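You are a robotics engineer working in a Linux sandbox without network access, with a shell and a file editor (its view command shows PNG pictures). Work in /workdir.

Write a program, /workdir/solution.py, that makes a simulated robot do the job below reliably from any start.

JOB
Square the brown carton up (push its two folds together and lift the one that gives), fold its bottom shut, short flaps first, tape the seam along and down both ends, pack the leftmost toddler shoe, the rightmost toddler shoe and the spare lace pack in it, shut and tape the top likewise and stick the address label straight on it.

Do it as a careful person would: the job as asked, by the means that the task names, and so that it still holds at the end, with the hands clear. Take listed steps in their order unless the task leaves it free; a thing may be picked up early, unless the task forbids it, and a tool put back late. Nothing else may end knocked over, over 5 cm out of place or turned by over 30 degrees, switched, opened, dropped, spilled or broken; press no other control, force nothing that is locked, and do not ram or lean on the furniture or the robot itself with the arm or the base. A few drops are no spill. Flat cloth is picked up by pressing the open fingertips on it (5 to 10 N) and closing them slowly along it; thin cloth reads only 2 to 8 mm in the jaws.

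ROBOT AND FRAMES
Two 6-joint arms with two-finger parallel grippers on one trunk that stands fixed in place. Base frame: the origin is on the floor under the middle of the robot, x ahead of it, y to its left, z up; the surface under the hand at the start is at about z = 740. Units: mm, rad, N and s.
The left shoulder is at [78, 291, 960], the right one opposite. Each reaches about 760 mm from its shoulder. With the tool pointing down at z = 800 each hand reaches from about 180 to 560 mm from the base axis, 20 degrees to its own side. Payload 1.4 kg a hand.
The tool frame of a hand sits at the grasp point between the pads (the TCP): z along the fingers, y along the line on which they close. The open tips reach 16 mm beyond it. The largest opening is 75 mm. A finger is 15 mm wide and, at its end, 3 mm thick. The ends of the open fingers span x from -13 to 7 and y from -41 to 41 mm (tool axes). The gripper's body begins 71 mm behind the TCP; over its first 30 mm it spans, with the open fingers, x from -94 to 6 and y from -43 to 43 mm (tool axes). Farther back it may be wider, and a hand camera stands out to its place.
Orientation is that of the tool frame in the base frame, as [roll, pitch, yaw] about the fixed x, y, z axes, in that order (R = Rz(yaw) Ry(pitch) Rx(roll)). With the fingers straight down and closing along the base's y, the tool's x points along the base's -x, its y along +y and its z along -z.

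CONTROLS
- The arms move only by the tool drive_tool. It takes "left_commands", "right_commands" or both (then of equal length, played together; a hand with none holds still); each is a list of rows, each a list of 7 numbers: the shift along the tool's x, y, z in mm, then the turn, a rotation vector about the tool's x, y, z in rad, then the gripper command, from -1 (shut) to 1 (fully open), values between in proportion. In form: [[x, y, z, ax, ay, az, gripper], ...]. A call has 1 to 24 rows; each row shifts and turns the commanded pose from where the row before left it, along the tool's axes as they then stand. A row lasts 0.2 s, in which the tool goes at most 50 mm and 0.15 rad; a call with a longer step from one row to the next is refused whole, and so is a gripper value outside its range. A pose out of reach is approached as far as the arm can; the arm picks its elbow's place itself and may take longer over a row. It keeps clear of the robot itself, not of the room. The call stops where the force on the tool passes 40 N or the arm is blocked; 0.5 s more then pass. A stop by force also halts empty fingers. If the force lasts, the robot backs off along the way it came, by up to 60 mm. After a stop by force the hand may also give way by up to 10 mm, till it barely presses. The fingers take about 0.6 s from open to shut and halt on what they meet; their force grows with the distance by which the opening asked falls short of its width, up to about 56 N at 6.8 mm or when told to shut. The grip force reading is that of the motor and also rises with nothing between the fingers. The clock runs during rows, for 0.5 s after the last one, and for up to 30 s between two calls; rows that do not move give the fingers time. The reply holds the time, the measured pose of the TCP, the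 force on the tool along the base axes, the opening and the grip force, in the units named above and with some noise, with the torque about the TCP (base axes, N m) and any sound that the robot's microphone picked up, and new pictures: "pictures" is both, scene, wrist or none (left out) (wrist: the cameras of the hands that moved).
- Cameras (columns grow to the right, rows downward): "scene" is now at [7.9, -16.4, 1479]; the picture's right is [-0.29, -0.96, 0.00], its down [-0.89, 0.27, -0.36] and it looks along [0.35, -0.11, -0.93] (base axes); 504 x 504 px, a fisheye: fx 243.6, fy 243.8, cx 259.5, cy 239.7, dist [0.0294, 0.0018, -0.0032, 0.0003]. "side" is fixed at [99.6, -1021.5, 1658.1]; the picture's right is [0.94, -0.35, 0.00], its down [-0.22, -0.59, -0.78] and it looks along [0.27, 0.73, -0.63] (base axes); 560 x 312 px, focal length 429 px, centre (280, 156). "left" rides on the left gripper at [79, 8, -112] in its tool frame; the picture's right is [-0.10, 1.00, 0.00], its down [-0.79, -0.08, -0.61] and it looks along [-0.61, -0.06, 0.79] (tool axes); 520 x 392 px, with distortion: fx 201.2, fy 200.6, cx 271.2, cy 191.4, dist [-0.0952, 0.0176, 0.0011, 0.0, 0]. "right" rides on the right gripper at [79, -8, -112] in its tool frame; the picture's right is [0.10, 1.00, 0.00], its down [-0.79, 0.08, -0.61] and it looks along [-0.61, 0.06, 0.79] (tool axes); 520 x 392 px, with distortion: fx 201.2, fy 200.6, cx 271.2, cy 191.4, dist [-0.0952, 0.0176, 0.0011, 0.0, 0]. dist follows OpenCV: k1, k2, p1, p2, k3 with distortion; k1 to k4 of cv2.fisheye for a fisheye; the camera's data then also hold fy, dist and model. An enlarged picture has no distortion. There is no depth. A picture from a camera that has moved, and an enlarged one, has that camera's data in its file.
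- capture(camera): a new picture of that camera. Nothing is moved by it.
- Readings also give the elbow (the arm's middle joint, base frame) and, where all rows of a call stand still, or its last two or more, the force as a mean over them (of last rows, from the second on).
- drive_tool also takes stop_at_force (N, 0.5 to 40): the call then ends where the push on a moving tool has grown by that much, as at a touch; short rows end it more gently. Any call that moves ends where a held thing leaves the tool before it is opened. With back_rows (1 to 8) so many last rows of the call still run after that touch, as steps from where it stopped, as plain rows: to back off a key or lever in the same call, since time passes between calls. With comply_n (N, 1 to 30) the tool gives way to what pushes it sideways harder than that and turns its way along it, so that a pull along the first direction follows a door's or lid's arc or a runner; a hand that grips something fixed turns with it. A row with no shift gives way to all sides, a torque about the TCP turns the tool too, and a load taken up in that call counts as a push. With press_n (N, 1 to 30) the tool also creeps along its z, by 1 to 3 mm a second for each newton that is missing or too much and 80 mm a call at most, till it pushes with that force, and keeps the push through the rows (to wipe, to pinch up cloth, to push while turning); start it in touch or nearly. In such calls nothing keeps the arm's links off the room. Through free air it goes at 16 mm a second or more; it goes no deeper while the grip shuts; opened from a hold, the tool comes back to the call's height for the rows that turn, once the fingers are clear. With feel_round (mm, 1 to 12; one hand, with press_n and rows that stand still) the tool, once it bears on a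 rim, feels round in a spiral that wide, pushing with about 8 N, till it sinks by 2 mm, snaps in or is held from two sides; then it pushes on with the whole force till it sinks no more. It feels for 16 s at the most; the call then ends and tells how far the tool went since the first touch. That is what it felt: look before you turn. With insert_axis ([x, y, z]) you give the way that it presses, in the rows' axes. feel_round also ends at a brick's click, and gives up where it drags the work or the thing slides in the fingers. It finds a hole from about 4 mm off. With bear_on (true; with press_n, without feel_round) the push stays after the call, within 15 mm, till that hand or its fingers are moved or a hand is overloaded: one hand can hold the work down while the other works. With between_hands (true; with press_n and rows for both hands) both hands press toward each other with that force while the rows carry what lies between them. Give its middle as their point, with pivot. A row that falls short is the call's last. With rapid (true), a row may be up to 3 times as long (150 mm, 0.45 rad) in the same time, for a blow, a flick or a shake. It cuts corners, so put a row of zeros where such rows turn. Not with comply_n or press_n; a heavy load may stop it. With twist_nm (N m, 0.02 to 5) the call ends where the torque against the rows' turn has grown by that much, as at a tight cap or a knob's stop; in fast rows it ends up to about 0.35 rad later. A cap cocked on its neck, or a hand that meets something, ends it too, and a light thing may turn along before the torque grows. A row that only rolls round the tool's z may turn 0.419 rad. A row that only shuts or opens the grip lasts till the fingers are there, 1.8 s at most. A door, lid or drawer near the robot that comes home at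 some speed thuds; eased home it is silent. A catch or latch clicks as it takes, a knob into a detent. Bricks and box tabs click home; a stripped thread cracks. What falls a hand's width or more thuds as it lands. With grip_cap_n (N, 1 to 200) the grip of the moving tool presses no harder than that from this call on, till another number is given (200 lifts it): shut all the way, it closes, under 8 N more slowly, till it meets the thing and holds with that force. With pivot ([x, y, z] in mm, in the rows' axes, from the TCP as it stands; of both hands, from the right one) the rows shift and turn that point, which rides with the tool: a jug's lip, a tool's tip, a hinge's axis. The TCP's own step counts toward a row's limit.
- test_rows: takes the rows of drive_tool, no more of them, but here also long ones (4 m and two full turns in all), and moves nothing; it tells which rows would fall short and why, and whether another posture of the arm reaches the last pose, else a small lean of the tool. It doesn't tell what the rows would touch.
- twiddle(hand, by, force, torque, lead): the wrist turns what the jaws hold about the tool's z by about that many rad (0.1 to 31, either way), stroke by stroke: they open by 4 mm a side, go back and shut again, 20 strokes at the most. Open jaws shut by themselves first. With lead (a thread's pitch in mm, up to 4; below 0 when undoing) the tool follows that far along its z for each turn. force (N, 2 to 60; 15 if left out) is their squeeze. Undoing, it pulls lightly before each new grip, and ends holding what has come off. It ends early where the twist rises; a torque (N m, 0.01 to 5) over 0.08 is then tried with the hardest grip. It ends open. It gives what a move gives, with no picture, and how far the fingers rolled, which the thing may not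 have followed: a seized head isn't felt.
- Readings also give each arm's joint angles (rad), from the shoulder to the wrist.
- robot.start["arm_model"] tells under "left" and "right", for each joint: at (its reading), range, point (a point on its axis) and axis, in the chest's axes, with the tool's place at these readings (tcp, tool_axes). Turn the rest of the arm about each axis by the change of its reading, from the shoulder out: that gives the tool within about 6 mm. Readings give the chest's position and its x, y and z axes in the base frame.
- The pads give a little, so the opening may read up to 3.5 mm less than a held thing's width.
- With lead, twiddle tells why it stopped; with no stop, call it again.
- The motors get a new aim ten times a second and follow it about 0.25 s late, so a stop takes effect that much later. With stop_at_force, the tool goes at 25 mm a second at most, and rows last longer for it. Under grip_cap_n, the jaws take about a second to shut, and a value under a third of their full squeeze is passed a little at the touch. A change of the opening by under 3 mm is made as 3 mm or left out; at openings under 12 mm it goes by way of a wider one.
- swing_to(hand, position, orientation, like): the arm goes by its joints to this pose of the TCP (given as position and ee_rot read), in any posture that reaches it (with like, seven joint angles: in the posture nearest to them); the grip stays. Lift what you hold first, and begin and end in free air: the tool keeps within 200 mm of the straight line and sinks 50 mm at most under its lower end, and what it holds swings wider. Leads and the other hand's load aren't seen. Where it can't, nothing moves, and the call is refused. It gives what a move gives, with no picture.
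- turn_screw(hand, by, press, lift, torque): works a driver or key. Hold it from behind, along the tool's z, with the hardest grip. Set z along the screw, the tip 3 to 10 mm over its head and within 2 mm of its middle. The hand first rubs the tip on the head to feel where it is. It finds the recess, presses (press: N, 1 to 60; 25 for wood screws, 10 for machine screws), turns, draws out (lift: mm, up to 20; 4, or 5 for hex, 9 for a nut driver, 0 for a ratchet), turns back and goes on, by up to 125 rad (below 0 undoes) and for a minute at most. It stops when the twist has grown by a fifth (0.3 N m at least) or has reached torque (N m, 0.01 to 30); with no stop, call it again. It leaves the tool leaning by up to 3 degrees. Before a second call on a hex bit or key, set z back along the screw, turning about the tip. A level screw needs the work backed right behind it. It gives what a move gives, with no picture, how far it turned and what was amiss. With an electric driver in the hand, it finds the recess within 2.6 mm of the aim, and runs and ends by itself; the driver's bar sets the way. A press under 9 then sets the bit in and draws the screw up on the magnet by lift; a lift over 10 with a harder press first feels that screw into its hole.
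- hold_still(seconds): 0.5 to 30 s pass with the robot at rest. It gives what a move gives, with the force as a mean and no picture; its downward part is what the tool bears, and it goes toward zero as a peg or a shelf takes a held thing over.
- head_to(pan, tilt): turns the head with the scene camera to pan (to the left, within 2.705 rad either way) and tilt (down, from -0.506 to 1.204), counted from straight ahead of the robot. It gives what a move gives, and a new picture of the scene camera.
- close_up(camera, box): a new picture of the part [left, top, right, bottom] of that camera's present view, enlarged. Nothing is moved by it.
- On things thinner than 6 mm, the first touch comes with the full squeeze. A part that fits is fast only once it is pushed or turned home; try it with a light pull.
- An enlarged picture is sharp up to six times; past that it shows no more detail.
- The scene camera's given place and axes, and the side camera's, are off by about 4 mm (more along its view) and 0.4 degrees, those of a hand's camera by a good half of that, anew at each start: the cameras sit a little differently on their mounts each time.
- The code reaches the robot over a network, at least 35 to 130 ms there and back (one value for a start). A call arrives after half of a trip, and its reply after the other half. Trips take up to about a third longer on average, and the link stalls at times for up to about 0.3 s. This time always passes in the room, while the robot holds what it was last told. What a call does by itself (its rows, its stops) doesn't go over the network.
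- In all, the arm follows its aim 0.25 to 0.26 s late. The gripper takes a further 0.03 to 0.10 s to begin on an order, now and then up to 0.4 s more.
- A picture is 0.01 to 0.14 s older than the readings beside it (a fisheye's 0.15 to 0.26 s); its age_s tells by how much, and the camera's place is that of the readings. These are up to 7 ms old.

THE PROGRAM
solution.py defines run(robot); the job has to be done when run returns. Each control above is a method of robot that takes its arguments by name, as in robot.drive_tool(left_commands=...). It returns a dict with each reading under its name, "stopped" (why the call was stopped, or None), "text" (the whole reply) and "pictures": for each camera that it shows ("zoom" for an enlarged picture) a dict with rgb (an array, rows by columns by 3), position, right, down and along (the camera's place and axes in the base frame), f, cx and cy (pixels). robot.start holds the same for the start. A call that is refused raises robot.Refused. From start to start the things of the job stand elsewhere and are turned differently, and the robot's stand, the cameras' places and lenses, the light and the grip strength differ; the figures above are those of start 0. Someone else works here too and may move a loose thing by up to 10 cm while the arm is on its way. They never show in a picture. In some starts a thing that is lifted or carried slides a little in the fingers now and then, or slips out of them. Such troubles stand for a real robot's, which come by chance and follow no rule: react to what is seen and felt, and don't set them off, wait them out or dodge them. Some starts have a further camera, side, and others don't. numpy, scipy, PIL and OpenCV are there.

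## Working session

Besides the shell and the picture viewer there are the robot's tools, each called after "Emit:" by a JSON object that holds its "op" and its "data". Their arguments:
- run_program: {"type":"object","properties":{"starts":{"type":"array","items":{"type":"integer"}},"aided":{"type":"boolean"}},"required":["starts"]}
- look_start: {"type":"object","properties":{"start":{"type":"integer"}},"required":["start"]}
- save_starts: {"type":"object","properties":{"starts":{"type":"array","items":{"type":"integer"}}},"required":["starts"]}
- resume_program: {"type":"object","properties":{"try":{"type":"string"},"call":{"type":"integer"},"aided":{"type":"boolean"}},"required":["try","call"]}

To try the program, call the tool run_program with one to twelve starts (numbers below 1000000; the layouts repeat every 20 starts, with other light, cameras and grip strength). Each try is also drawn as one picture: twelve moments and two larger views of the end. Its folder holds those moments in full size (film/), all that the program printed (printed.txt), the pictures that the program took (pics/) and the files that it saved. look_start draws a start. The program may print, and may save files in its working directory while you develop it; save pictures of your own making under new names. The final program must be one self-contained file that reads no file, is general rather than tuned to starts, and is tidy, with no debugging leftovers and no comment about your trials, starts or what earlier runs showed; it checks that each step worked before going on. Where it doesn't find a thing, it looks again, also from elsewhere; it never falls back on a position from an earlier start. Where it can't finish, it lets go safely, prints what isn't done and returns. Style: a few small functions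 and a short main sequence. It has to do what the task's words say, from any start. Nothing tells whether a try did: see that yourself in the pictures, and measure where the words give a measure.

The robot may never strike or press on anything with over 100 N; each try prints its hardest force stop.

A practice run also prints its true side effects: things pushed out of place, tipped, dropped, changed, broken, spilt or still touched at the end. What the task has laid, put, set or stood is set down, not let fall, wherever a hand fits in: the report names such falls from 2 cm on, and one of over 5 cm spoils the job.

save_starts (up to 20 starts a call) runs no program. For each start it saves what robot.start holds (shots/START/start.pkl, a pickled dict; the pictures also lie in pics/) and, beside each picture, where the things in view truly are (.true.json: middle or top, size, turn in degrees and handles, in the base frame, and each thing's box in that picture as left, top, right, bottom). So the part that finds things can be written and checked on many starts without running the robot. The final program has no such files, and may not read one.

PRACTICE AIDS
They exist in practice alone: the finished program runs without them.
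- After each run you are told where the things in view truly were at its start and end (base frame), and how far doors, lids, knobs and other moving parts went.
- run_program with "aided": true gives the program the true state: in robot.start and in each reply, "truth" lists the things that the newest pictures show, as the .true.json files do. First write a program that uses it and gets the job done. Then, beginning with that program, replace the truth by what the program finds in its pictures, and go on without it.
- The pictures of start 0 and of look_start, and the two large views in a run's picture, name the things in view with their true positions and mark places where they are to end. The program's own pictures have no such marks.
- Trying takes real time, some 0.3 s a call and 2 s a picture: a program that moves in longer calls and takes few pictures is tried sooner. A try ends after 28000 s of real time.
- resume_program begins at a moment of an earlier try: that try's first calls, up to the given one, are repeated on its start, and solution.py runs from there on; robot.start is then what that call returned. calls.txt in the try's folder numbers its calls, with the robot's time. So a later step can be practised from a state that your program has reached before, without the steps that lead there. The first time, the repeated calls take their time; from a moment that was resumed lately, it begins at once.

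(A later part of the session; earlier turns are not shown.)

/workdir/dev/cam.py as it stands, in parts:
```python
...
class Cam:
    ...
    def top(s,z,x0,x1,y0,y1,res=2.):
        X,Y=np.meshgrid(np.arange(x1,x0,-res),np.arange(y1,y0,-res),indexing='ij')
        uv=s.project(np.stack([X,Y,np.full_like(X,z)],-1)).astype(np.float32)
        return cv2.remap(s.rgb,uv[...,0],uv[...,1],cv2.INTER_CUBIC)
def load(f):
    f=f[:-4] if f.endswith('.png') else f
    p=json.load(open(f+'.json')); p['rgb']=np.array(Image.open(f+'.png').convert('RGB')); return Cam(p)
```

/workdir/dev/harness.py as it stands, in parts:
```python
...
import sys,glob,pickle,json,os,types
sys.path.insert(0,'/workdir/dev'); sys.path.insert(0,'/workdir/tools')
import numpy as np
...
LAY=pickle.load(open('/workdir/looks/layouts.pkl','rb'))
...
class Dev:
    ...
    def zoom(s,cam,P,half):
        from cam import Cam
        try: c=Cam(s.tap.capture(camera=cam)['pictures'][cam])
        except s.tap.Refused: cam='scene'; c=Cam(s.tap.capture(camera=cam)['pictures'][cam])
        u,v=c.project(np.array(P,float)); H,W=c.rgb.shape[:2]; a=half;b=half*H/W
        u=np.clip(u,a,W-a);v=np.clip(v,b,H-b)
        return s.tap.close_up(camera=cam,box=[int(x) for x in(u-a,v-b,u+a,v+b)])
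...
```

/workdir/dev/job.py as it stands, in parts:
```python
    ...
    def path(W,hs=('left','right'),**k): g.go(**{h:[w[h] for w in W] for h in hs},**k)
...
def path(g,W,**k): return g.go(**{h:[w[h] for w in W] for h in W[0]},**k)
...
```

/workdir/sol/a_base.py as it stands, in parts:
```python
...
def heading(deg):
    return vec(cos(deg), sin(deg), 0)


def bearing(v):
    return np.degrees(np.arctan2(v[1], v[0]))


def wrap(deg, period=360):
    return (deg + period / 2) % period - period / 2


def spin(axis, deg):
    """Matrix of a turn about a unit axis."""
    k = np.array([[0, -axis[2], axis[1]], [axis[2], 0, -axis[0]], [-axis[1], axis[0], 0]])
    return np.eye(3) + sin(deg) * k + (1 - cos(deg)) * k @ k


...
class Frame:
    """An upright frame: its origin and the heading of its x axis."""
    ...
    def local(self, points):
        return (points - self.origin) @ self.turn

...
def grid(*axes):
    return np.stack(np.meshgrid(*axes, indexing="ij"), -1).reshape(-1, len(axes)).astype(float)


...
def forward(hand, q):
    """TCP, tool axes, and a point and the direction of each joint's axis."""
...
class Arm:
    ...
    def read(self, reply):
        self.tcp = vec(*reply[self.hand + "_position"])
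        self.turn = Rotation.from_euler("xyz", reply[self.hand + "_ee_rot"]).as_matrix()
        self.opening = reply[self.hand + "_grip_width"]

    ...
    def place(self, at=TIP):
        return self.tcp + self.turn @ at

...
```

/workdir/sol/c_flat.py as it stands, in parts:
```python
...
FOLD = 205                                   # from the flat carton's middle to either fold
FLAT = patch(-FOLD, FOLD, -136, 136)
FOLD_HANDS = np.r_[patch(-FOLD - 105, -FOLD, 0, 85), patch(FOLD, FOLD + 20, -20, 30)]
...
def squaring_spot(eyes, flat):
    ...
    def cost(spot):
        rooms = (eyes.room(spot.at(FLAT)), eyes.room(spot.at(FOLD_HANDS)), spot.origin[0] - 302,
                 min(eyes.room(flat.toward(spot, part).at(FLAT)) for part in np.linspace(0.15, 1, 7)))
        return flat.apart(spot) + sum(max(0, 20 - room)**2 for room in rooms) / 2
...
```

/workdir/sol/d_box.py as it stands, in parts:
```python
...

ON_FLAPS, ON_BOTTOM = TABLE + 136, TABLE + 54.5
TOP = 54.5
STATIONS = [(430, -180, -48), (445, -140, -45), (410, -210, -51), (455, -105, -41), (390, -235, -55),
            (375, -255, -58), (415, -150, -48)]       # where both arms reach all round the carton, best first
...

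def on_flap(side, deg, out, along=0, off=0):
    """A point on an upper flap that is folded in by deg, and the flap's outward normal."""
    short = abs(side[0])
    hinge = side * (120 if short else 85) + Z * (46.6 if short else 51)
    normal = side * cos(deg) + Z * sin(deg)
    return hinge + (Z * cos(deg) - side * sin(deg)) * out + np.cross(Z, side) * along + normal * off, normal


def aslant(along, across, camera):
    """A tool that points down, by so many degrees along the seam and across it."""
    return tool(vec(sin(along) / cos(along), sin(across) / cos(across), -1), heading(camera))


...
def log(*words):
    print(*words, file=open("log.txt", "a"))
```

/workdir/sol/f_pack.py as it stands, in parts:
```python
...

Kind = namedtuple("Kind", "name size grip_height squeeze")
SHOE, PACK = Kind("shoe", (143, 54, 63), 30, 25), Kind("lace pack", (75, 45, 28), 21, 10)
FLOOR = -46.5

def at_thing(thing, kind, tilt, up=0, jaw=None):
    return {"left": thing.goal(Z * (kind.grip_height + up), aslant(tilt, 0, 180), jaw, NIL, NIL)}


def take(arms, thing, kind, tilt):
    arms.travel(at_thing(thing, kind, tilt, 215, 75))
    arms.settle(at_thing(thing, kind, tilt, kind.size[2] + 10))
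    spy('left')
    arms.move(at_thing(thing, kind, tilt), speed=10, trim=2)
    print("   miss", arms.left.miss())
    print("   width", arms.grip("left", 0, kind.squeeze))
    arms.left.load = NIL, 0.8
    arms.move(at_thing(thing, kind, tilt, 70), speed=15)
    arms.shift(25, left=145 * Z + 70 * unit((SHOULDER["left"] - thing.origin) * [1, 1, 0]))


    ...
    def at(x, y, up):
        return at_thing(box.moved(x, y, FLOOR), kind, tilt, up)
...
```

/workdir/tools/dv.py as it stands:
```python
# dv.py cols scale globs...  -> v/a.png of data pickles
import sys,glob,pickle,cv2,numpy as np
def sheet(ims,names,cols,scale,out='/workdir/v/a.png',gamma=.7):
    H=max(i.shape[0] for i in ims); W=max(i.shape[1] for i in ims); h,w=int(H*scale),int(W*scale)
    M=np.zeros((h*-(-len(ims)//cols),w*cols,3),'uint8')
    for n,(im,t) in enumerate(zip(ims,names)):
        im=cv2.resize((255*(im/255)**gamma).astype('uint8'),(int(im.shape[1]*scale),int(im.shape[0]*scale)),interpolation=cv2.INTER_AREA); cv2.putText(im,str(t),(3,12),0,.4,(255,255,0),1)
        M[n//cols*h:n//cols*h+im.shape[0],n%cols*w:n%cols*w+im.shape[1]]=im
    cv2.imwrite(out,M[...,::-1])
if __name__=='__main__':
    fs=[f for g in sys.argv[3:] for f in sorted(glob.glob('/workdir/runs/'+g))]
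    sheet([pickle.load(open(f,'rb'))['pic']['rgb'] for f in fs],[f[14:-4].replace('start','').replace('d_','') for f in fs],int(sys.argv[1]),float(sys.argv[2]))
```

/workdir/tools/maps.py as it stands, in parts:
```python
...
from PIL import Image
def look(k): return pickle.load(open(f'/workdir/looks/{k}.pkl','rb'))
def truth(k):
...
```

View /workdir/v/a.png

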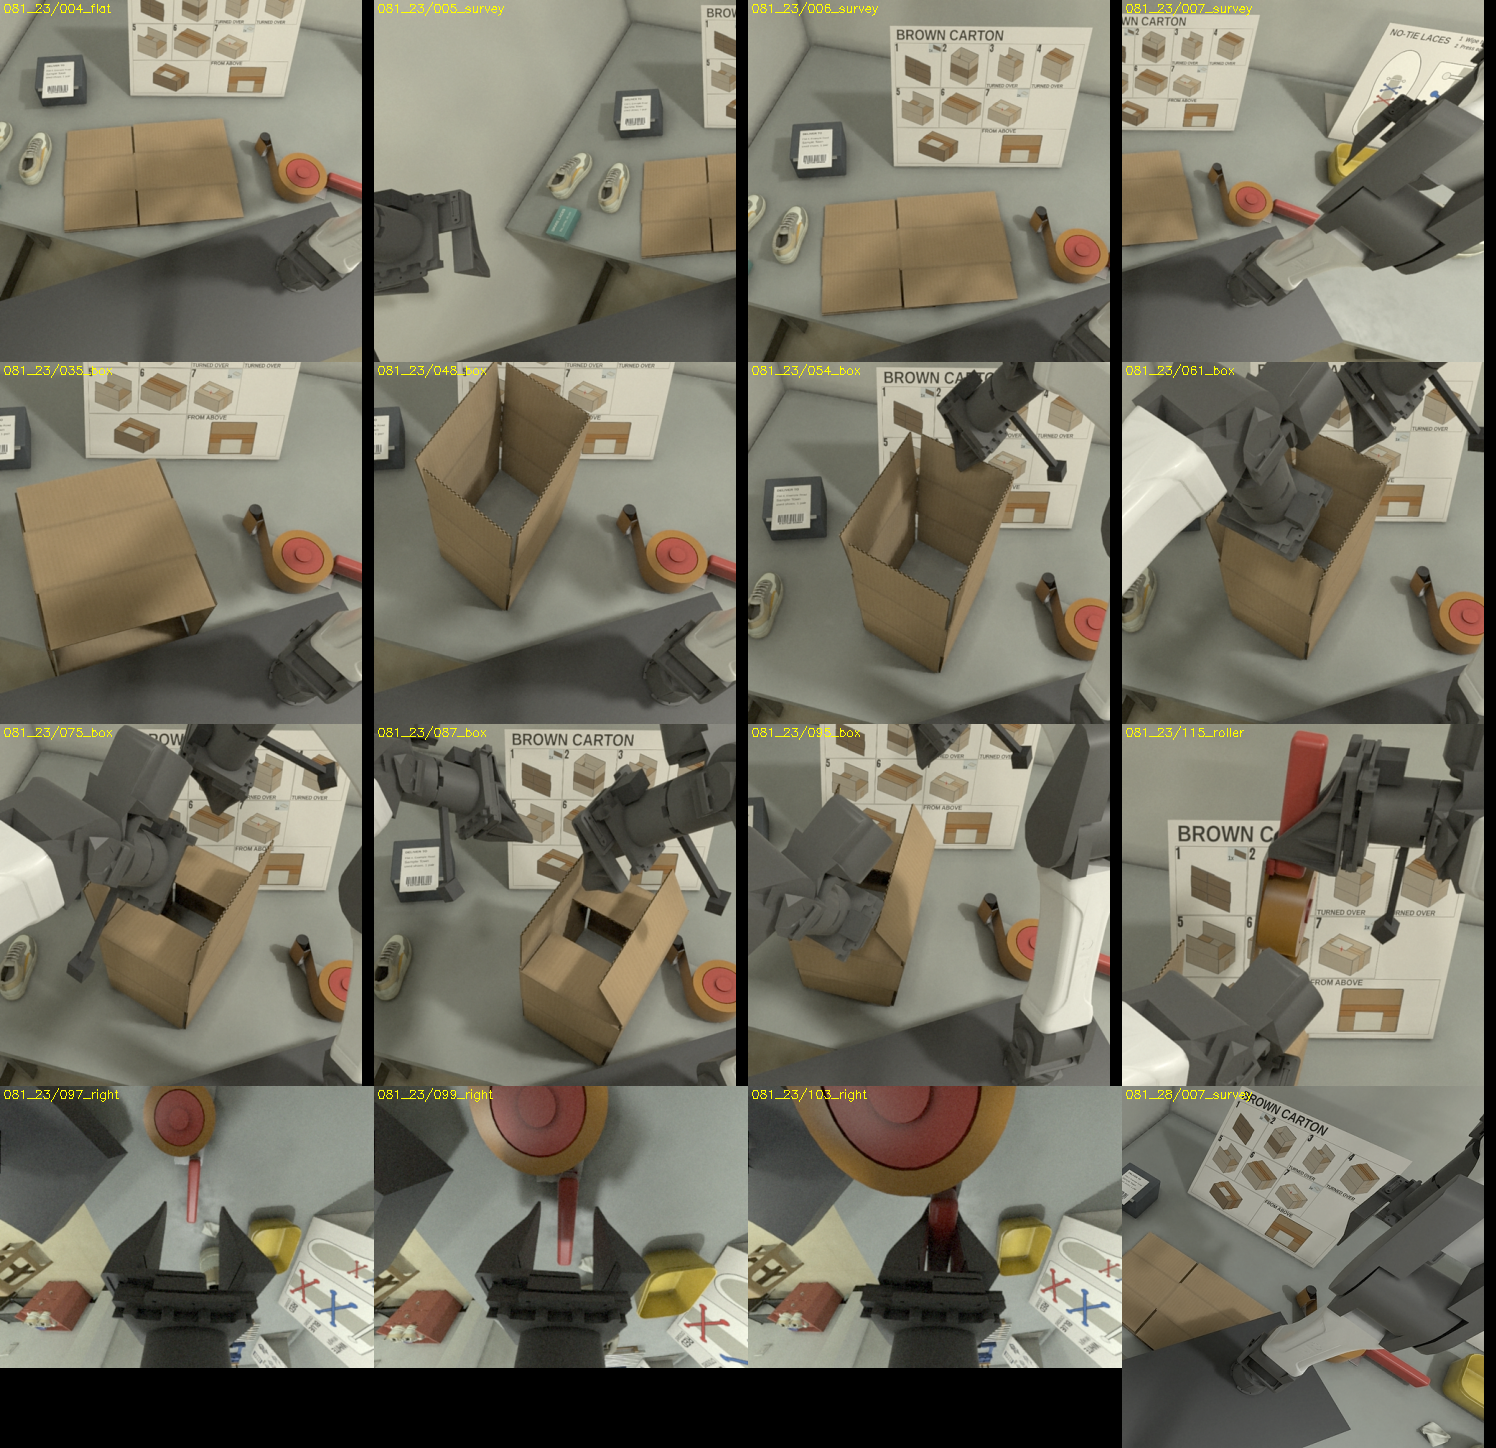

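```bash
cd /workdir; cat > /tmp/f.py <<'E'
import sys; sys.path[:0]=['/workdir/dev','/workdir/tools']
from harness import *
from dv import sheet
ims=[];N=[]
for k in (0,2,9,13):
    d=pickle.load(open(f'/workdir/looks/{k}.pkl','rb'))
    p=d['zl' if k in(0,13) else 'zr']['pictures']['zoom']; rgb=p['rgb']
    L=100*np.log(cv2.GaussianBlur(rgb.astype('float32'),(0,0),1)+4)
    li=L.mean(2); g=cv2.morphologyEx(L,cv2.MORPH_GRADIENT,np.ones((3,3))).max(2)
    th=np.maximum(cv2.morphologyEx(li,cv2.MORPH_TOPHAT,np.ones((11,11))),0)+cv2.morphologyEx(li,cv2.MORPH_BLACKHAT,np.ones((11,11)))
    w=L[...,0]-L[...,2]
    f=lambda a,lo,hi:np.repeat((255*((a-lo)/(hi-lo)).clip(0,1)).astype('uint8')[...,None],3,2)
    ims+=[rgb,f(g,0,40),f(th,0,60),f(w-np.percentile(w,20),-10,50)]; N+=[k,'grad','hat','warm']
sheet(ims,N,4,.62,gamma=1)
E
python3 /tmp/f.py
```

```text
(no output)
```

View /workdir/v/a.png

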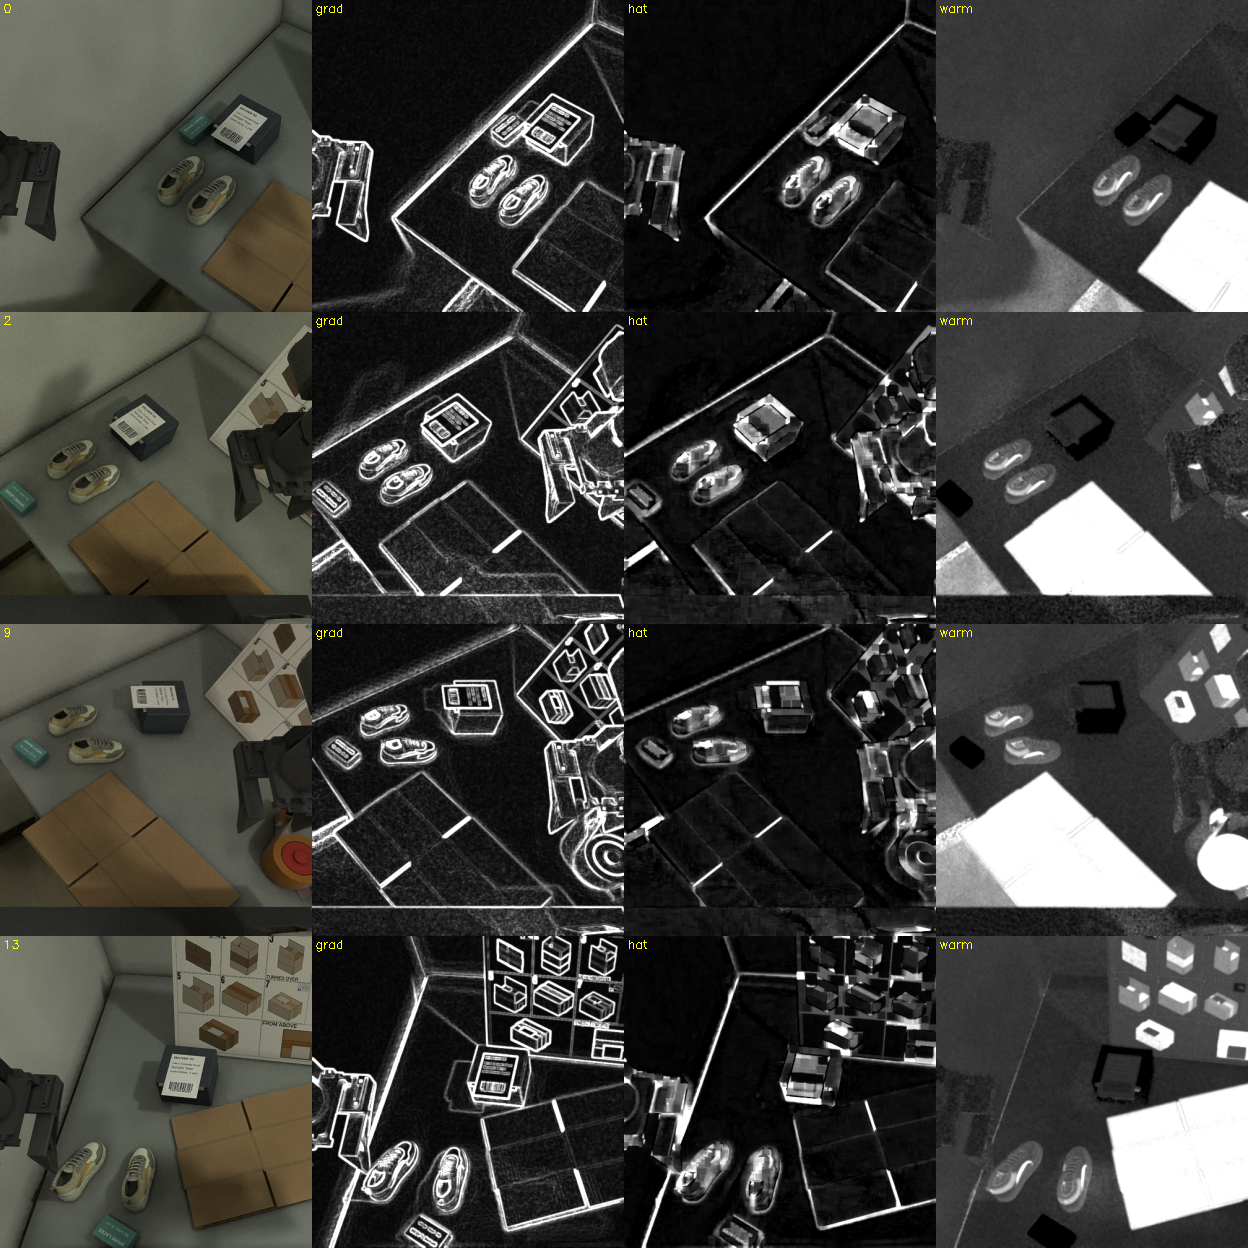

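```bash
cd /workdir; cat > sol/b_see.py <<'E'


# ---------------------------------------------------------------- shapes
# A shape is a list of convex parts, each given by its points.

ON_FLAPS, ON_BOTTOM, ON_SIDE = TABLE + 136, TABLE + 54.5, TABLE + 88      # heights of the middle of the carton
TOP = 54.5


def block(x0, x1, y0, y1, z0, z1):
    return grid([x0, x1], [y0, y1], [z0, z1])


def drum(x, y, radius, *heights):
    return np.array([vec(x, y, z) + radius * heading(deg) for z in heights for deg in range(0, 360, 20)])


def on_flap(side, deg, out, along=0, off=0):
    """A point on an upper flap that is folded in by deg, and the flap's outward normal."""
    short = abs(side[0])
    hinge = side * (120 if short else 85) + Z * (46.6 if short else 51)
    normal = side * cos(deg) + Z * sin(deg)
    return hinge + (Z * cos(deg) - side * sin(deg)) * out + vec(-side[1], side[0], 0) * along + normal * off, normal


def carton_shape(height, shear, flaps):
    """The walls, and the left, right, back and front flaps. The x axis runs along the seam, toward the right hand."""
    parts = []
    for side, deg in zip((-X, X, Y, -Y), flaps):
        along = vec(122 * side[1], 87 * side[0], 0)
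        hinge, tip = on_flap(side, 0, 0, 0, 3.5)[0], on_flap(side, deg, 86, 0, 3)[0]
        foot = hinge * [1, 1, 0] - Z * (TOP if height == ON_BOTTOM else hinge[2] + 86)
        parts += [[hinge - along, hinge + along, end - along, end + along] for end in (foot, tip)]
    parts = np.array(parts) @ np.array([X, heading(90 - shear), Z])
    return parts @ spin(X, -90) if height == ON_SIDE else parts


# ---------------------------------------------------------------- pictures

def above(values, limit, blur):
    """1 well above a limit, -1 well below it."""
    return np.clip((values - limit) / blur, -1, 1)


class Picture:
    """Colours are logarithms, counted from the table's, so that shadows and colour casts drop out."""

    def __init__(self, data, grey=None):
        self.eye = vec(*data["position"])
        self.axes = Rotation.from_matrix(np.c_[data["right"], data["down"], data["along"]]).as_matrix()
        self.focus, self.centre = vec(data["f"], data.get("fy", data["f"])), vec(data["cx"], data["cy"])
        self.fisheye, self.dist = data.get("model") == "fisheye", data.get("dist", np.zeros(4))
        self.logs = 100 * np.log(cv2.GaussianBlur(data["rgb"].astype("float32"), (0, 0), 1) + 1.5)
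        red, green, blue = cv2.split(self.logs - (np.median(self.logs, (0, 1)) if grey is None else grey))
        self.warm, self.red, self.yellow, self.light = red - blue, red - green, green - blue, green
        self.hidden = np.zeros(green.shape, bool)

    def pixels(self, points):
        seen = (points - self.eye) @ self.axes
        off = np.linalg.norm(seen[..., :2], axis=-1, keepdims=True) + 1e-9
        r = np.arctan2(off, seen[..., 2:])
        r = r if self.fisheye else np.tan(r.clip(0, 1.3))
        return seen[..., :2] / off * r * (1 + self.dist[0] * r**2 + self.dist[1] * r**4) * self.focus + self.centre

    def sample(self, layer, points):
        return cv2.remap(layer.astype("float32"), self.pixels(points).astype("float32"), None, cv2.INTER_LINEAR)

    def cover(self, shape):
        mask = np.zeros(self.light.shape, "uint8")
        for part in shape:
            cv2.fillConvexPoly(mask, cv2.convexHull((self.pixels(part) * 16).astype("int32")), 1, shift=4)
        return mask

    def judge(self, looks):
        """How much each pixel speaks for a thing; what the robot may hide doesn't speak against it."""
        evidence = looks(self)
        return np.where(self.hidden, evidence.clip(0), evidence).astype("float32")

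    def fit(self, looks, shape, start, steps, trust=0):
        """Vary a shape's numbers till it covers what looks like the thing; tell them, and how well it does."""
        evidence, free = self.judge(looks), np.zeros(len(start))

        def loss(free):
            return trust * free[3:] @ free[3:] - np.vdot(evidence, self.cover(shape(*start + free * steps)))
        for size in (1, -0.5, 0.2):
            simplex = np.r_[[free], free + size * np.eye(len(free))]
            free = minimize(loss, free, method="Nelder-Mead", options={"initial_simplex": simplex, "xatol": 0.03, "fatol": 50}).x
        mask = self.cover(shape(*start + free * steps))
        inside, rim = evidence[mask > 0], evidence[cv2.dilate(mask, np.ones((21, 21))) > mask]
        return start + free * steps, inside.clip(0).sum() / (abs(inside).sum() + rim.clip(0).sum() + 0.1 * mask.sum() + 1)


def like_carton(p):
    return np.minimum.reduce([above(p.warm, 32, 8), above(p.red, 13, 4), -above(p.warm, 92, 10).clip(0) + 1])


def like_shoe(p):
    busy = cv2.blur(np.minimum(abs(cv2.Laplacian(p.light, -1, ksize=3)), 20), (15, 15))
    return np.minimum.reduce([above(p.warm, 6, 3), -above(cv2.blur(p.warm, (15, 15)), 36, 6), above(busy, 5, 1)])


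def like_pack(p):
    return np.minimum(-above(p.red, -22, 6), above(p.yellow, -15, 5))


def like_label(p):
    return np.minimum(above(p.light - cv2.erode(p.light, np.ones((61, 61))), 110, 20), -above(abs(p.warm - 8), 16, 4))


def like_red(p):
    return above(p.red - p.yellow, 35, 15)


def like_roll(p):
    return np.minimum(above(p.yellow, 47, 8), above(p.red, 30, 6))


# A thing's frame is on the table under its middle, with x along it.
Kind = namedtuple("Kind", "name looks shape period")
FOLD = 205                                   # from the flat carton's middle to either fold
FLAT = Kind("flat carton", like_carton, [block(-FOLD, FOLD, -136, 136, 2, 11)], 180)
SHOE = Kind("shoe", like_shoe, [np.r_[drum(-50, 0, 21, 3, 20), drum(22, 0, 27, 3, 20), drum(52, 0, 19, 8, 25),
                                      drum(-55, 0, 13, 56), drum(-5, 0, 12, 60)]], 180)
PACK = Kind("lace pack", like_pack, [block(-37.5, 37.5, -22.5, 22.5, 0, 28)], 180)
LABEL = Kind("label", like_label, [block(-57, 57, -38, 38, 75, 75)], 180)
GUN = Kind("tape gun", like_red, [drum(35, 10, 37, 56), block(-153, -25, -28.5, -6.5, 14, 44)], 360)

CELL = 4
MAP = grid(range(-160, 900, CELL), range(-800, 560, CELL), [TABLE]).reshape(265, 340, 3)


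def cells(points):
    return ((points - MAP[0, 0])[..., 1::-1] / CELL).round().astype("int32")


def search(picture, kind, allowed):
    """The place on the table where a thing stands out best from what is round it."""
    height = np.concatenate(kind.shape)[:, 2].mean()
    plan, found = picture.sample(picture.judge(kind.looks), MAP + Z * height), []
    half = int(abs(np.concatenate(kind.shape)[:, :2]).max() * 1.2) // CELL + 6
    for deg in range(0, kind.period, 10):
        mask = np.zeros((2 * half + 1,) * 2, "float32")
        for part in kind.shape:
            cv2.fillConvexPoly(mask, cv2.convexHull(cells(part @ spin(Z, -deg) + MAP[half, half])), 1)
        rim = cv2.dilate(mask, np.ones((9, 9))) - cv2.dilate(mask, np.ones((3, 3)))
        score = cv2.filter2D(plan, -1, mask / mask.sum() - 0.6 * rim / rim.sum()) - 9 * ~allowed
        found.append((score.max(), *MAP.reshape(-1, 3)[score.argmax(), :2], deg))
    return max(found)


def locate(picture, kind, allowed):
    score, x, y, deg = search(picture, kind, allowed)
    if kind.period == 180:
        usual = -100 if kind is FLAT else bearing(vec(x, y, 0) - SHOULDER["left"])
        deg = usual + wrap(deg - usual, 180)
    (x, y, deg), match = picture.fit(kind.looks, lambda x, y, deg: [Frame(x, y, TABLE, deg).at(p) for p in kind.shape],
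                                     vec(x, y, deg), vec(10, 10, 6))
    return Frame(x, y, TABLE, deg), score, match


def table_grey(picture):
    logs = picture.sample(picture.logs, MAP[105:205, 90:240]).reshape(-1, 3)
    warm = logs[:, 0] - logs[:, 2]
    bright = logs[:, 1] > np.median(logs[:, 1]) - 40
    level = np.percentile(warm[bright], 25)
    for _ in range(5):
        level = warm[bright & (abs(warm - level) < 4)].mean()
    return logs[bright & (abs(warm - level) < 4)].mean(0)
E
sed -i 's/^FOLD = 205.*$//; s/^FLAT = patch/FLAT_AREA = patch/; s/\.at(FLAT)/.at(FLAT_AREA)/g' sol/c_flat.py
python3 - <<'E'
s=open('/workdir/sol/d_box.py').read()
a=s.index('def on_flap('); b=s.index('def aslant')
s=s[:a]+s[b:]
s=s.replace("ON_FLAPS, ON_BOTTOM = TABLE + 136, TABLE + 54.5\nTOP = 54.5\n","")
open('/workdir/sol/d_box.py','w').write(s)
s=open('/workdir/sol/f_pack.py').read()
s=s.replace('''Kind = namedtuple("Kind", "name size grip_height squeeze")
SHOE, PACK = Kind("shoe", (143, 54, 63), 30, 25), Kind("lace pack", (75, 45, 28), 21, 10)
''','''Grasp = namedtuple("Grasp", "width top height squeeze")
GRASPS = {SHOE.name: Grasp(50, 63, 30, 25), PACK.name: Grasp(45, 28, 21, 10)}
''').replace("kind.grip_height","GRASPS[kind.name].height").replace("kind.size[2]","GRASPS[kind.name].top").replace("kind.squeeze","GRASPS[kind.name].squeeze")
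open('/workdir/sol/f_pack.py','w').write(s)
E
cat > tools/t_see.py <<'E'
import sys,time; sys.path[:0]=['/workdir/dev','/workdir/tools']
from harness import *
from dv import sheet
ims=[];N=[]
ALL=np.ones(MAP.shape[:2],bool); REACH=np.linalg.norm((MAP-SHOULDER['left'])[...,:2],axis=2)<880
def hide(p,r):
    sh=[block(-70,160,-430,430,810,860)]
    for h in SIDE:
        a=Arm(h,r); J=forward(h,a.told)[2]; ch=[J[0]-100*Z,*J[1:5],a.tcp,a.place(HAND_CORNERS[0])]
        sh+=[np.r_[u+drum(0,0,55,-40,40),v+drum(0,0,55,-40,40)] for u,v in zip(ch,ch[1:])]
    p.hidden=p.cover(sh)>0
for k in range(20):
    d=pickle.load(open(f'/workdir/looks/{k}.pkl','rb')); L=LAY[k]; t0=time.time()
    g=table_grey(Picture(d['park']['pictures']['scene'])); P={z:Picture(d[z]['pictures']['zoom'],g) for z in('zl','zr','zg')}
    for z in P: hide(P[z],d['park']); P[z].rgb=d[z]['pictures']['zoom']['rgb'].copy()
    out='%2d'%k
    def one(kind,tr,o,allowed):
        global out
        z=min(P,key=lambda z:abs(P[z].pixels(vec(*np.mean(tr,0)[:2],760))-252).max()); p=P[z]
        F,s,m=locate(p,kind,allowed); t=min(tr,key=lambda t:np.hypot(*(F.origin[:2]-t[:2])))
        e=(*(F.origin[:2]-t[:2]),wrap(F.deg-t[2]-o,kind.period)); out+=' |%s%3.0f%3.0f%3.0f %.1f %.1f'%(kind.name[-4],*e,s,m)
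        if np.hypot(*e[:2])>18 or abs(e[2])>7:
            im=p.rgb.copy(); cv2.drawContours(im,cv2.findContours(p.cover([F.at(x) for x in kind.shape]),1,1)[0],-1,(0,255,0)); ims.extend([im,np.repeat((127+127*p.judge(kind.looks)).astype('uint8')[...,None],3,2)]); N.extend([k,kind.name])
        return F
    one(FLAT,L['flat'],0,ALL); F=one(SHOE,L['shoes'],90,REACH); one(SHOE,L['shoes'],90,REACH&(np.linalg.norm(F.local(MAP)[...,:2]/[110,45],axis=2)>1))
    one(PACK,L['pack'],0,REACH); one(LABEL,L['label'],90,REACH)
    if L['gun']: one(GUN,L['gun'],0,ALL)
    print(out,'%.1fs'%(time.time()-t0))
if ims: sheet(ims[:16],N,4,.6)
E
python3 tools/t_see.py
```

```text
 0 |r -1  2  0 1.1 0.9 |s -5  2 -2 1.3 0.8 |s -4  1 -2 1.2 0.8 |p -1  3  2 1.3 0.8 |a -2  3  1 1.3 0.8 |  -1  8 -0 0.9 0.9 1.0s
 1 |r  8  8  1 1.4 0.9 |s  3  9 -3 1.1 0.7 |s  3  9 -2 1.0 0.7 |p  8  9 -0 1.4 0.8 |a  9  9  1 1.3 0.7 |   8 10  1 0.5 0.8 1.0s
 2 |r -3  1 -0 0.9 0.8 |s -6  3 -1 1.3 0.8 |s -5  4 -1 1.3 0.8 |p -2  1 -4 1.3 0.8 |a -4  5 -0 1.2 0.7 | -198209 51 0.3 0.0 0.8s
 3 |r  5  5  1 1.5 0.9 |s -3  4 -3 1.2 0.8 |s -6  4 -6 0.9 0.8 |p  0  4  0 1.4 0.8 |a  0  7  1 1.4 0.9 |   7  9  0 0.8 0.9 0.8s
 4 |r  2 -3 -1 1.1 0.9 |s  1 -2 -2 1.1 0.8 |s  2 -4 -3 1.0 0.7 |p  6 -3  0 1.3 0.8 |a  5 -3 -1 1.3 0.8 |  60 45153 0.6 0.8 0.9s
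 5 |r -3 -7  0 0.9 0.9 |s -6 -4 -2 1.4 0.8 |s -6 -5 -3 1.3 0.8 |p -3 -5  1 1.3 0.8 |a -5 -3 -1 1.2 0.7 0.6s
 6 |r -1  1  1 1.1 0.9 |s -4  2 -1 1.4 0.8 |s -5  2 -5 1.0 0.8 |p  1  2  0 1.3 0.8 |a -1  2  0 1.4 0.9 |  -1  4 -1 0.8 0.9 0.8s
 7 |r -3 -8  1 1.2 0.9 |s -7 -6 -1 1.2 0.8 |s -7 -7 -2 1.2 0.8 |p -5 -7  3 1.3 0.8 |a -6 -4  1 1.3 0.7 |  -2 -1  1 0.8 0.9 0.8s
 8 |r -7 -6  1 1.0 0.9 |s -9 -2 -2 1.1 0.8 |s-10 -2 -2 1.0 0.7 |p -4 -5 -1 1.4 0.8 |a -6 -2 -0 1.2 0.8 | -231203 65 0.3 0.0 0.8s
 9 |r -6 -2  1 1.1 0.9 |s-12  2 -3 1.0 0.8 |s-13  1 -3 1.0 0.8 |p -6 -2 -3 1.3 0.8 |a -9  4  0 1.4 0.9 |  -0  7  0 0.8 0.9 0.8s
10 |r  2  8 -0 1.4 0.9 |s -3  6 -3 1.1 0.8 |s -2  6 -4 1.1 0.8 |p  2  8  0 1.3 0.8 |a -0  8 -0 1.3 0.8 |   0 10  1 0.8 0.9 0.8s
11 |r -6 -4 -0 1.1 0.9 |s -6 -2 -2 1.2 0.8 |s -7 -2 -4 1.1 0.8 |p -0 -3 -1 1.3 0.8 |a -4 -2  0 1.2 0.7 |  66 55176 0.3 0.7 0.8s
12 |r -2  7  1 1.4 0.9 |s-16  6 -1 1.0 0.8 |s-19  6 -4 1.0 0.8 |p-11  4  2 1.3 0.8 |a-14  9 -1 1.4 0.9 |  -0 14  0 0.7 0.9 0.8s
13 |r 10 -7  1 1.4 0.9 |s  5 -6 -1 1.3 0.7 |s  5 -5 -4 1.0 0.8 |p  6 -6  0 1.1 0.8 |a  9 -3  0 1.4 0.8 | -25 32-95 0.3 0.4 0.8s
14 |r -0 -3  1 1.4 0.9 |s -5 -2 -0 1.3 0.8 |s -3 -3 -3 1.2 0.8 |p -1 -2 -3 1.4 0.8 |a -1 -1  0 1.5 0.9 |  14-12 54 0.3 0.5 0.8s
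15 |r -4  3  1 1.4 0.9 |s -9  3 -2 1.1 0.8 |s-12  1 -4 1.0 0.8 |p -5  2  1 1.3 0.8 |a -6  5  0 1.4 0.9 |  -0  9 -0 0.7 0.9 0.8s
16 |r  7  1  0 1.4 0.9 |s  4  2 -3 1.3 0.8 |s  7  4 -4 1.0 0.8 |p  8  4 -2 1.4 0.8 |a 11  3 -2 1.3 0.7 |   2  6 -1 0.8 0.9 0.8s
17 |r  2 -4  0 1.5 0.9 |s -2 -3 -2 1.1 0.7 |s -2 -6 -3 1.1 0.8 |p  3 -5 -1 1.4 0.8 |a -1 -5 -0 1.3 0.8 0.6s
18 |r -2 -2  0 1.5 0.9 |s -6 -5 -1 1.2 0.8 |s -9 -7 -5 1.1 0.8 |p -3 -4  1 0.9 0.9 |a -7 -5  0 1.2 0.7 | -81 33 62 0.3 0.3 0.8s
19 |r  7  3  1 1.5 0.9 |s  1  3 -1 1.3 0.8 |s -4  3 -6 1.2 0.8 |p  6  2 -1 1.4 0.8 |a  6  5  1 1.4 0.9 |  49 23 76 0.5 0.7 0.7s
```

```bash
cd /workdir; cat > /tmp/g.py <<'E'
import sys; sys.path[:0]=['/workdir/dev','/workdir/tools']
from harness import *
from dv import sheet
from cam import Cam
ims=[Cam(pickle.load(open(f'/workdir/looks/{k}.pkl','rb'))[w]['pictures']['scene']).top(860,-130,220,-520,520,1.) for k,w in((2,'park'),(12,'park'),(0,'start'))]
sheet(ims,'abc',1,.8,gamma=.6)
E
python3 /tmp/g.py
```

```text
(no output)
```

View /workdir/v/a.png

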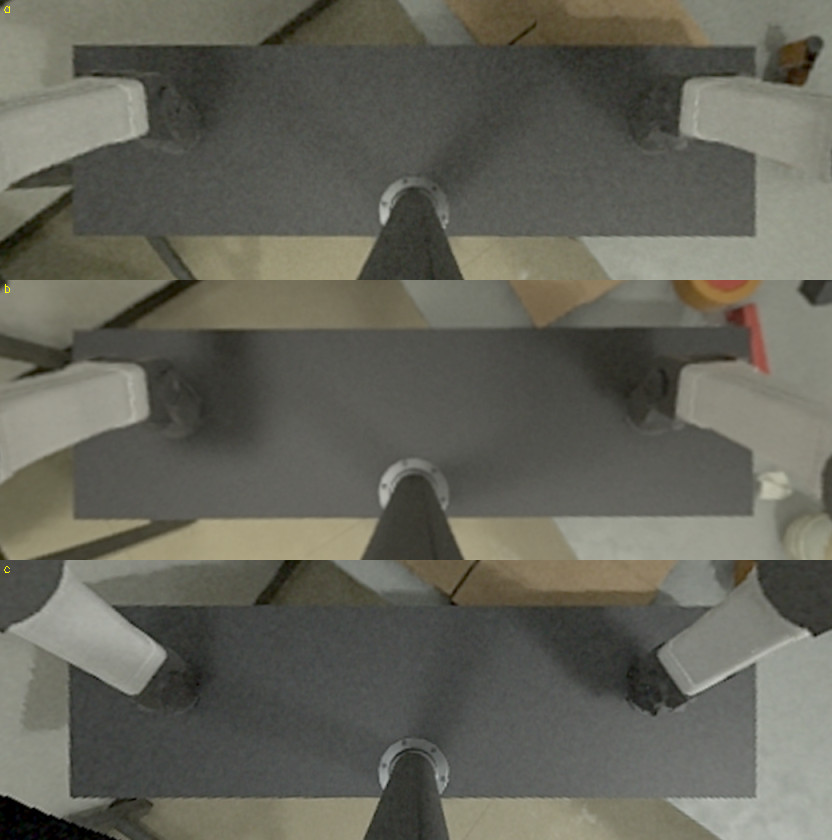

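```bash
cd /workdir; cat > /tmp/g.py <<'E'
import sys; sys.path[:0]=['/workdir/dev','/workdir/tools']
from harness import *
from scipy.ndimage import map_coordinates
import copy
def remount(p,e):
    p=copy.copy(p); p.eye=p.eye+p.axes@e[:3]; p.axes=p.axes@Rotation.from_rotvec(e[3:]).as_matrix(); return p
def edges(p,rgb,x0,x1,w,z):
    P=np.r_[grid([x0,x1],np.arange(-410,411,20),[z]),grid(np.arange(-65,156,8),[-w,w],[z])]
    n=np.where(abs(P[:,1:2])==w,Y,X)*np.sign(P); d=np.arange(-22,22.1,.5)
    prof=p.sample(np.exp(p.logs/100),P[:,None]+n[:,None]*d[:,None]); g=np.linalg.norm(cv2.GaussianBlur(np.gradient(prof,axis=1),(21,1),4),axis=2)
    return P,n,P+n*d[g.argmax(1)][:,None]
SP=vec(4,4,8,.007,.007,.007)
def calib(p,dims):
    P,n,seen=edges(p,None,*dims); rays=(seen-p.eye)@p.axes
    def res(u):
        q=remount(p,u*SP); r=rays@q.axes.T; h=q.eye+r*((P[:,2]-q.eye[2])/r[:,2])[:,None]
        return np.r_[((h-P)*n).sum(1)/3,u/2]
    f=least_squares(res,np.zeros(6),loss='soft_l1',f_scale=.3); return f.x*SP,np.median(abs(f.fun))*3
D=[pickle.load(open(f'/workdir/looks/{k}.pkl','rb')) for k in range(20)]
for z in(850,855,860):
    R=[]
    for d in D:
        P,n,s=edges(Picture(d['start']['pictures']['scene']),None,-75,163,428,z); R.append([np.median(s[n@v>.5]@v) for v in(-X,X,Y,-Y)])
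    print(z,np.mean(R,0),np.std(R,0))
exec(open('/workdir/tools/t_see.py').read().split('for k in range')[0].split('ims=[];N=[]')[1])
for dims in((-76,164,430,855),):
  E=[];M=[]
  for k,d in enumerate(D):
    e,r=calib(Picture(d['start']['pictures']['scene']),dims); L=LAY[k]; M.append(e/SP)
    g=table_grey(Picture(d['park']['pictures']['scene'])); P={z:remount(Picture(d[z]['pictures']['zoom'],g),e) for z in('zl','zr')}; row=[]
    for kind,tr,o in((FLAT,L['flat'],0),(SHOE,L['shoes'],90),(PACK,L['pack'],0),(LABEL,L['label'],90)):
        p=P[min(P,key=lambda z:abs(P[z].pixels(vec(*np.mean(tr,0)[:2],760))-252).max())]; hide(p,d['park']); F,s,m=locate(p,kind,REACH); t=min(tr,key=lambda t:np.hypot(*(F.origin[:2]-t[:2])))
        row+=[*(F.origin[:2]-t[:2]),wrap(F.deg-t[2]-o,180)]
    E.append(row)
  print(dims,r,np.mean(M,0),np.std(M,0)); print(np.mean(E,0)); print(np.std(E,0)); print(abs(np.array(E)).max(0))
E
python3 /tmp/g.py
```

```text
850 [ 76.2 167.4 435.6 433.6] [5.8 2.3 9.7 7.3]
855 [ 75.6 166.1 432.5 430.2] [5.7 2.4 8.5 7. ]
860 [ 74.9 164.9 429.7 427.2] [5.5 2.4 7.8 6. ]
(-76, 164, 430, 855) 0.26129620650859664 [ 0.9 -0.4  0.6 -1.2 -0.2  0.5] [1.7 1.1 0.4 0.9 1.4 0.9]
[ -5.7  -2.    0.1 -10.7  -3.6  -2.   -5.3  -4.5  -0.1 -11.5  -1.7  -0.4]
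[3.1 3.2 0.7 4.  5.8 1.  3.  4.2 2.  5.4 5.7 1.1]
[10.9 11.8  2.  22.2 23.8  4.8 12.  19.4  4.4 28.5 19.2  4.2]
```

```bash
cd /workdir; sed -i 's/vec(data\["cx"\], data\["cy"\])/vec(data["cx"], data["cy"]) - 0.5/' sol/b_see.py; sed -i 's/for z in(850,855,860)/for z in(860,)/; s/for dims in((-76,164,430,855),)/for dims,W in(((-75,165,430,860),"start"),((-75,165,430,860),"park"))/; s/e,r=calib(Picture(d\[.start.\]/e,r=calib(Picture(d[W]/' /tmp/g.py; echo "  print(np.array(E)[:,9:11].round().astype(int).tolist())" >> /tmp/g.py; python3 /tmp/g.py; python3 -c "
import pickle
for k in (0,1,2,12): d=pickle.load(open(f'/workdir/looks/{k}.pkl','rb')); p=d['start']['pictures']['scene']; print(p['dist'],p['f'],p['cx'],d['start']['head pan, tilt'],d['start']['chest position'],d['start']['chest axes'])"
```

```text
860 [ 76.  163.9 427.7 428.6] [5.7 2.4 7.4 6.6]
(-75, 165, 430, 860) 0.319090882405078 [ 0.6 -2.   0.5 -1.8 -0.3  0.4] [1.8 1.4 0.6 1.4 1.4 0.9]
[-3.  -1.5  0.2 -7.9 -2.1 -2.2 -3.4 -2.6 -0.3 -8.4 -0.4 -0.3]
[4.  3.3 0.8 5.2 6.4 1.2 6.2 4.9 1.7 7.7 6.5 0.9]
[13.   9.3  2.3 20.4 24.   5.7 19.3 19.8  3.4 25.8 18.1  2.8]
[[-17, -4], [-3, -2], [-4, 3], [-7, 0], [-1, 0], [-1, 4], [-2, 1], [-6, 1], [-5, 3], [-19, 14], [-17, -18], [0, 0], [-26, 13], [1, -1], [-4, -4], [-5, -5], [-20, 0], [-12, -4], [-15, -7], [-3, -2]]
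(-75, 165, 430, 860) 0.4685671384713573 [ 0.4 -1.3  0.3 -0.9 -0.3  0.1] [1.  1.6 0.6 1.8 0.7 0.5]
[ 0.1 -0.3  0.5 -4.7 -1.  -2.1  0.4 -1.3 -0.7 -3.8 -0.1 -0.1]
[2.3 2.3 0.6 4.4 2.6 1.  2.8 1.8 1.3 7.9 2.7 0.6]
[ 8.1  7.2  2.1 23.3  8.5  4.2 10.6  7.4  3.1 37.4  9.8  1.9]
[[-2, -2], [-3, 0], [1, 2], [-3, -2], [-1, 2], [-1, -1], [-2, 1], [-2, 1], [-2, 2], [-2, 2], [-3, 2], [-2, 2], [-1, 2], [-5, -2], [-1, 0], [-1, 0], [-3, -1], [-37, -10], [-4, -2], [0, 0]]
[ 0.0294  0.0018 -0.0032  0.0003] 243.6 259.5 [-0.075, 0.806] [0.0, 0.0, 959.8] [[1.0, -0.0001, 0.0], [0.0001, 1.0, 0.0], [0.0, 0.0, 1.0]]
[ 0.0294  0.0018 -0.0032  0.0003] 243.6 259.5 [0.44, 1.159] [0.0, 0.1, 960.1] [[1.0, -0.0004, 0.0], [0.0004, 1.0, 0.0], [0.0, 0.0, 1.0]]
[ 0.0294  0.0018 -0.0032  0.0003] 243.6 259.5 [0.316, 1.004] [0.0, 0.1, 960.1] [[1.0, -0.0004, 0.0], [0.0004, 1.0, 0.0], [0.0, 0.0, 1.0]]
[ 0.0294  0.0018 -0.0032  0.0003] 243.6 259.5 [-0.436, 0.646] [0.0, -0.1, 960.1] [[1.0, 0.0, 0.0], [0.0, 1.0, 0.0], [0.0, 0.0, 1.0]]
```

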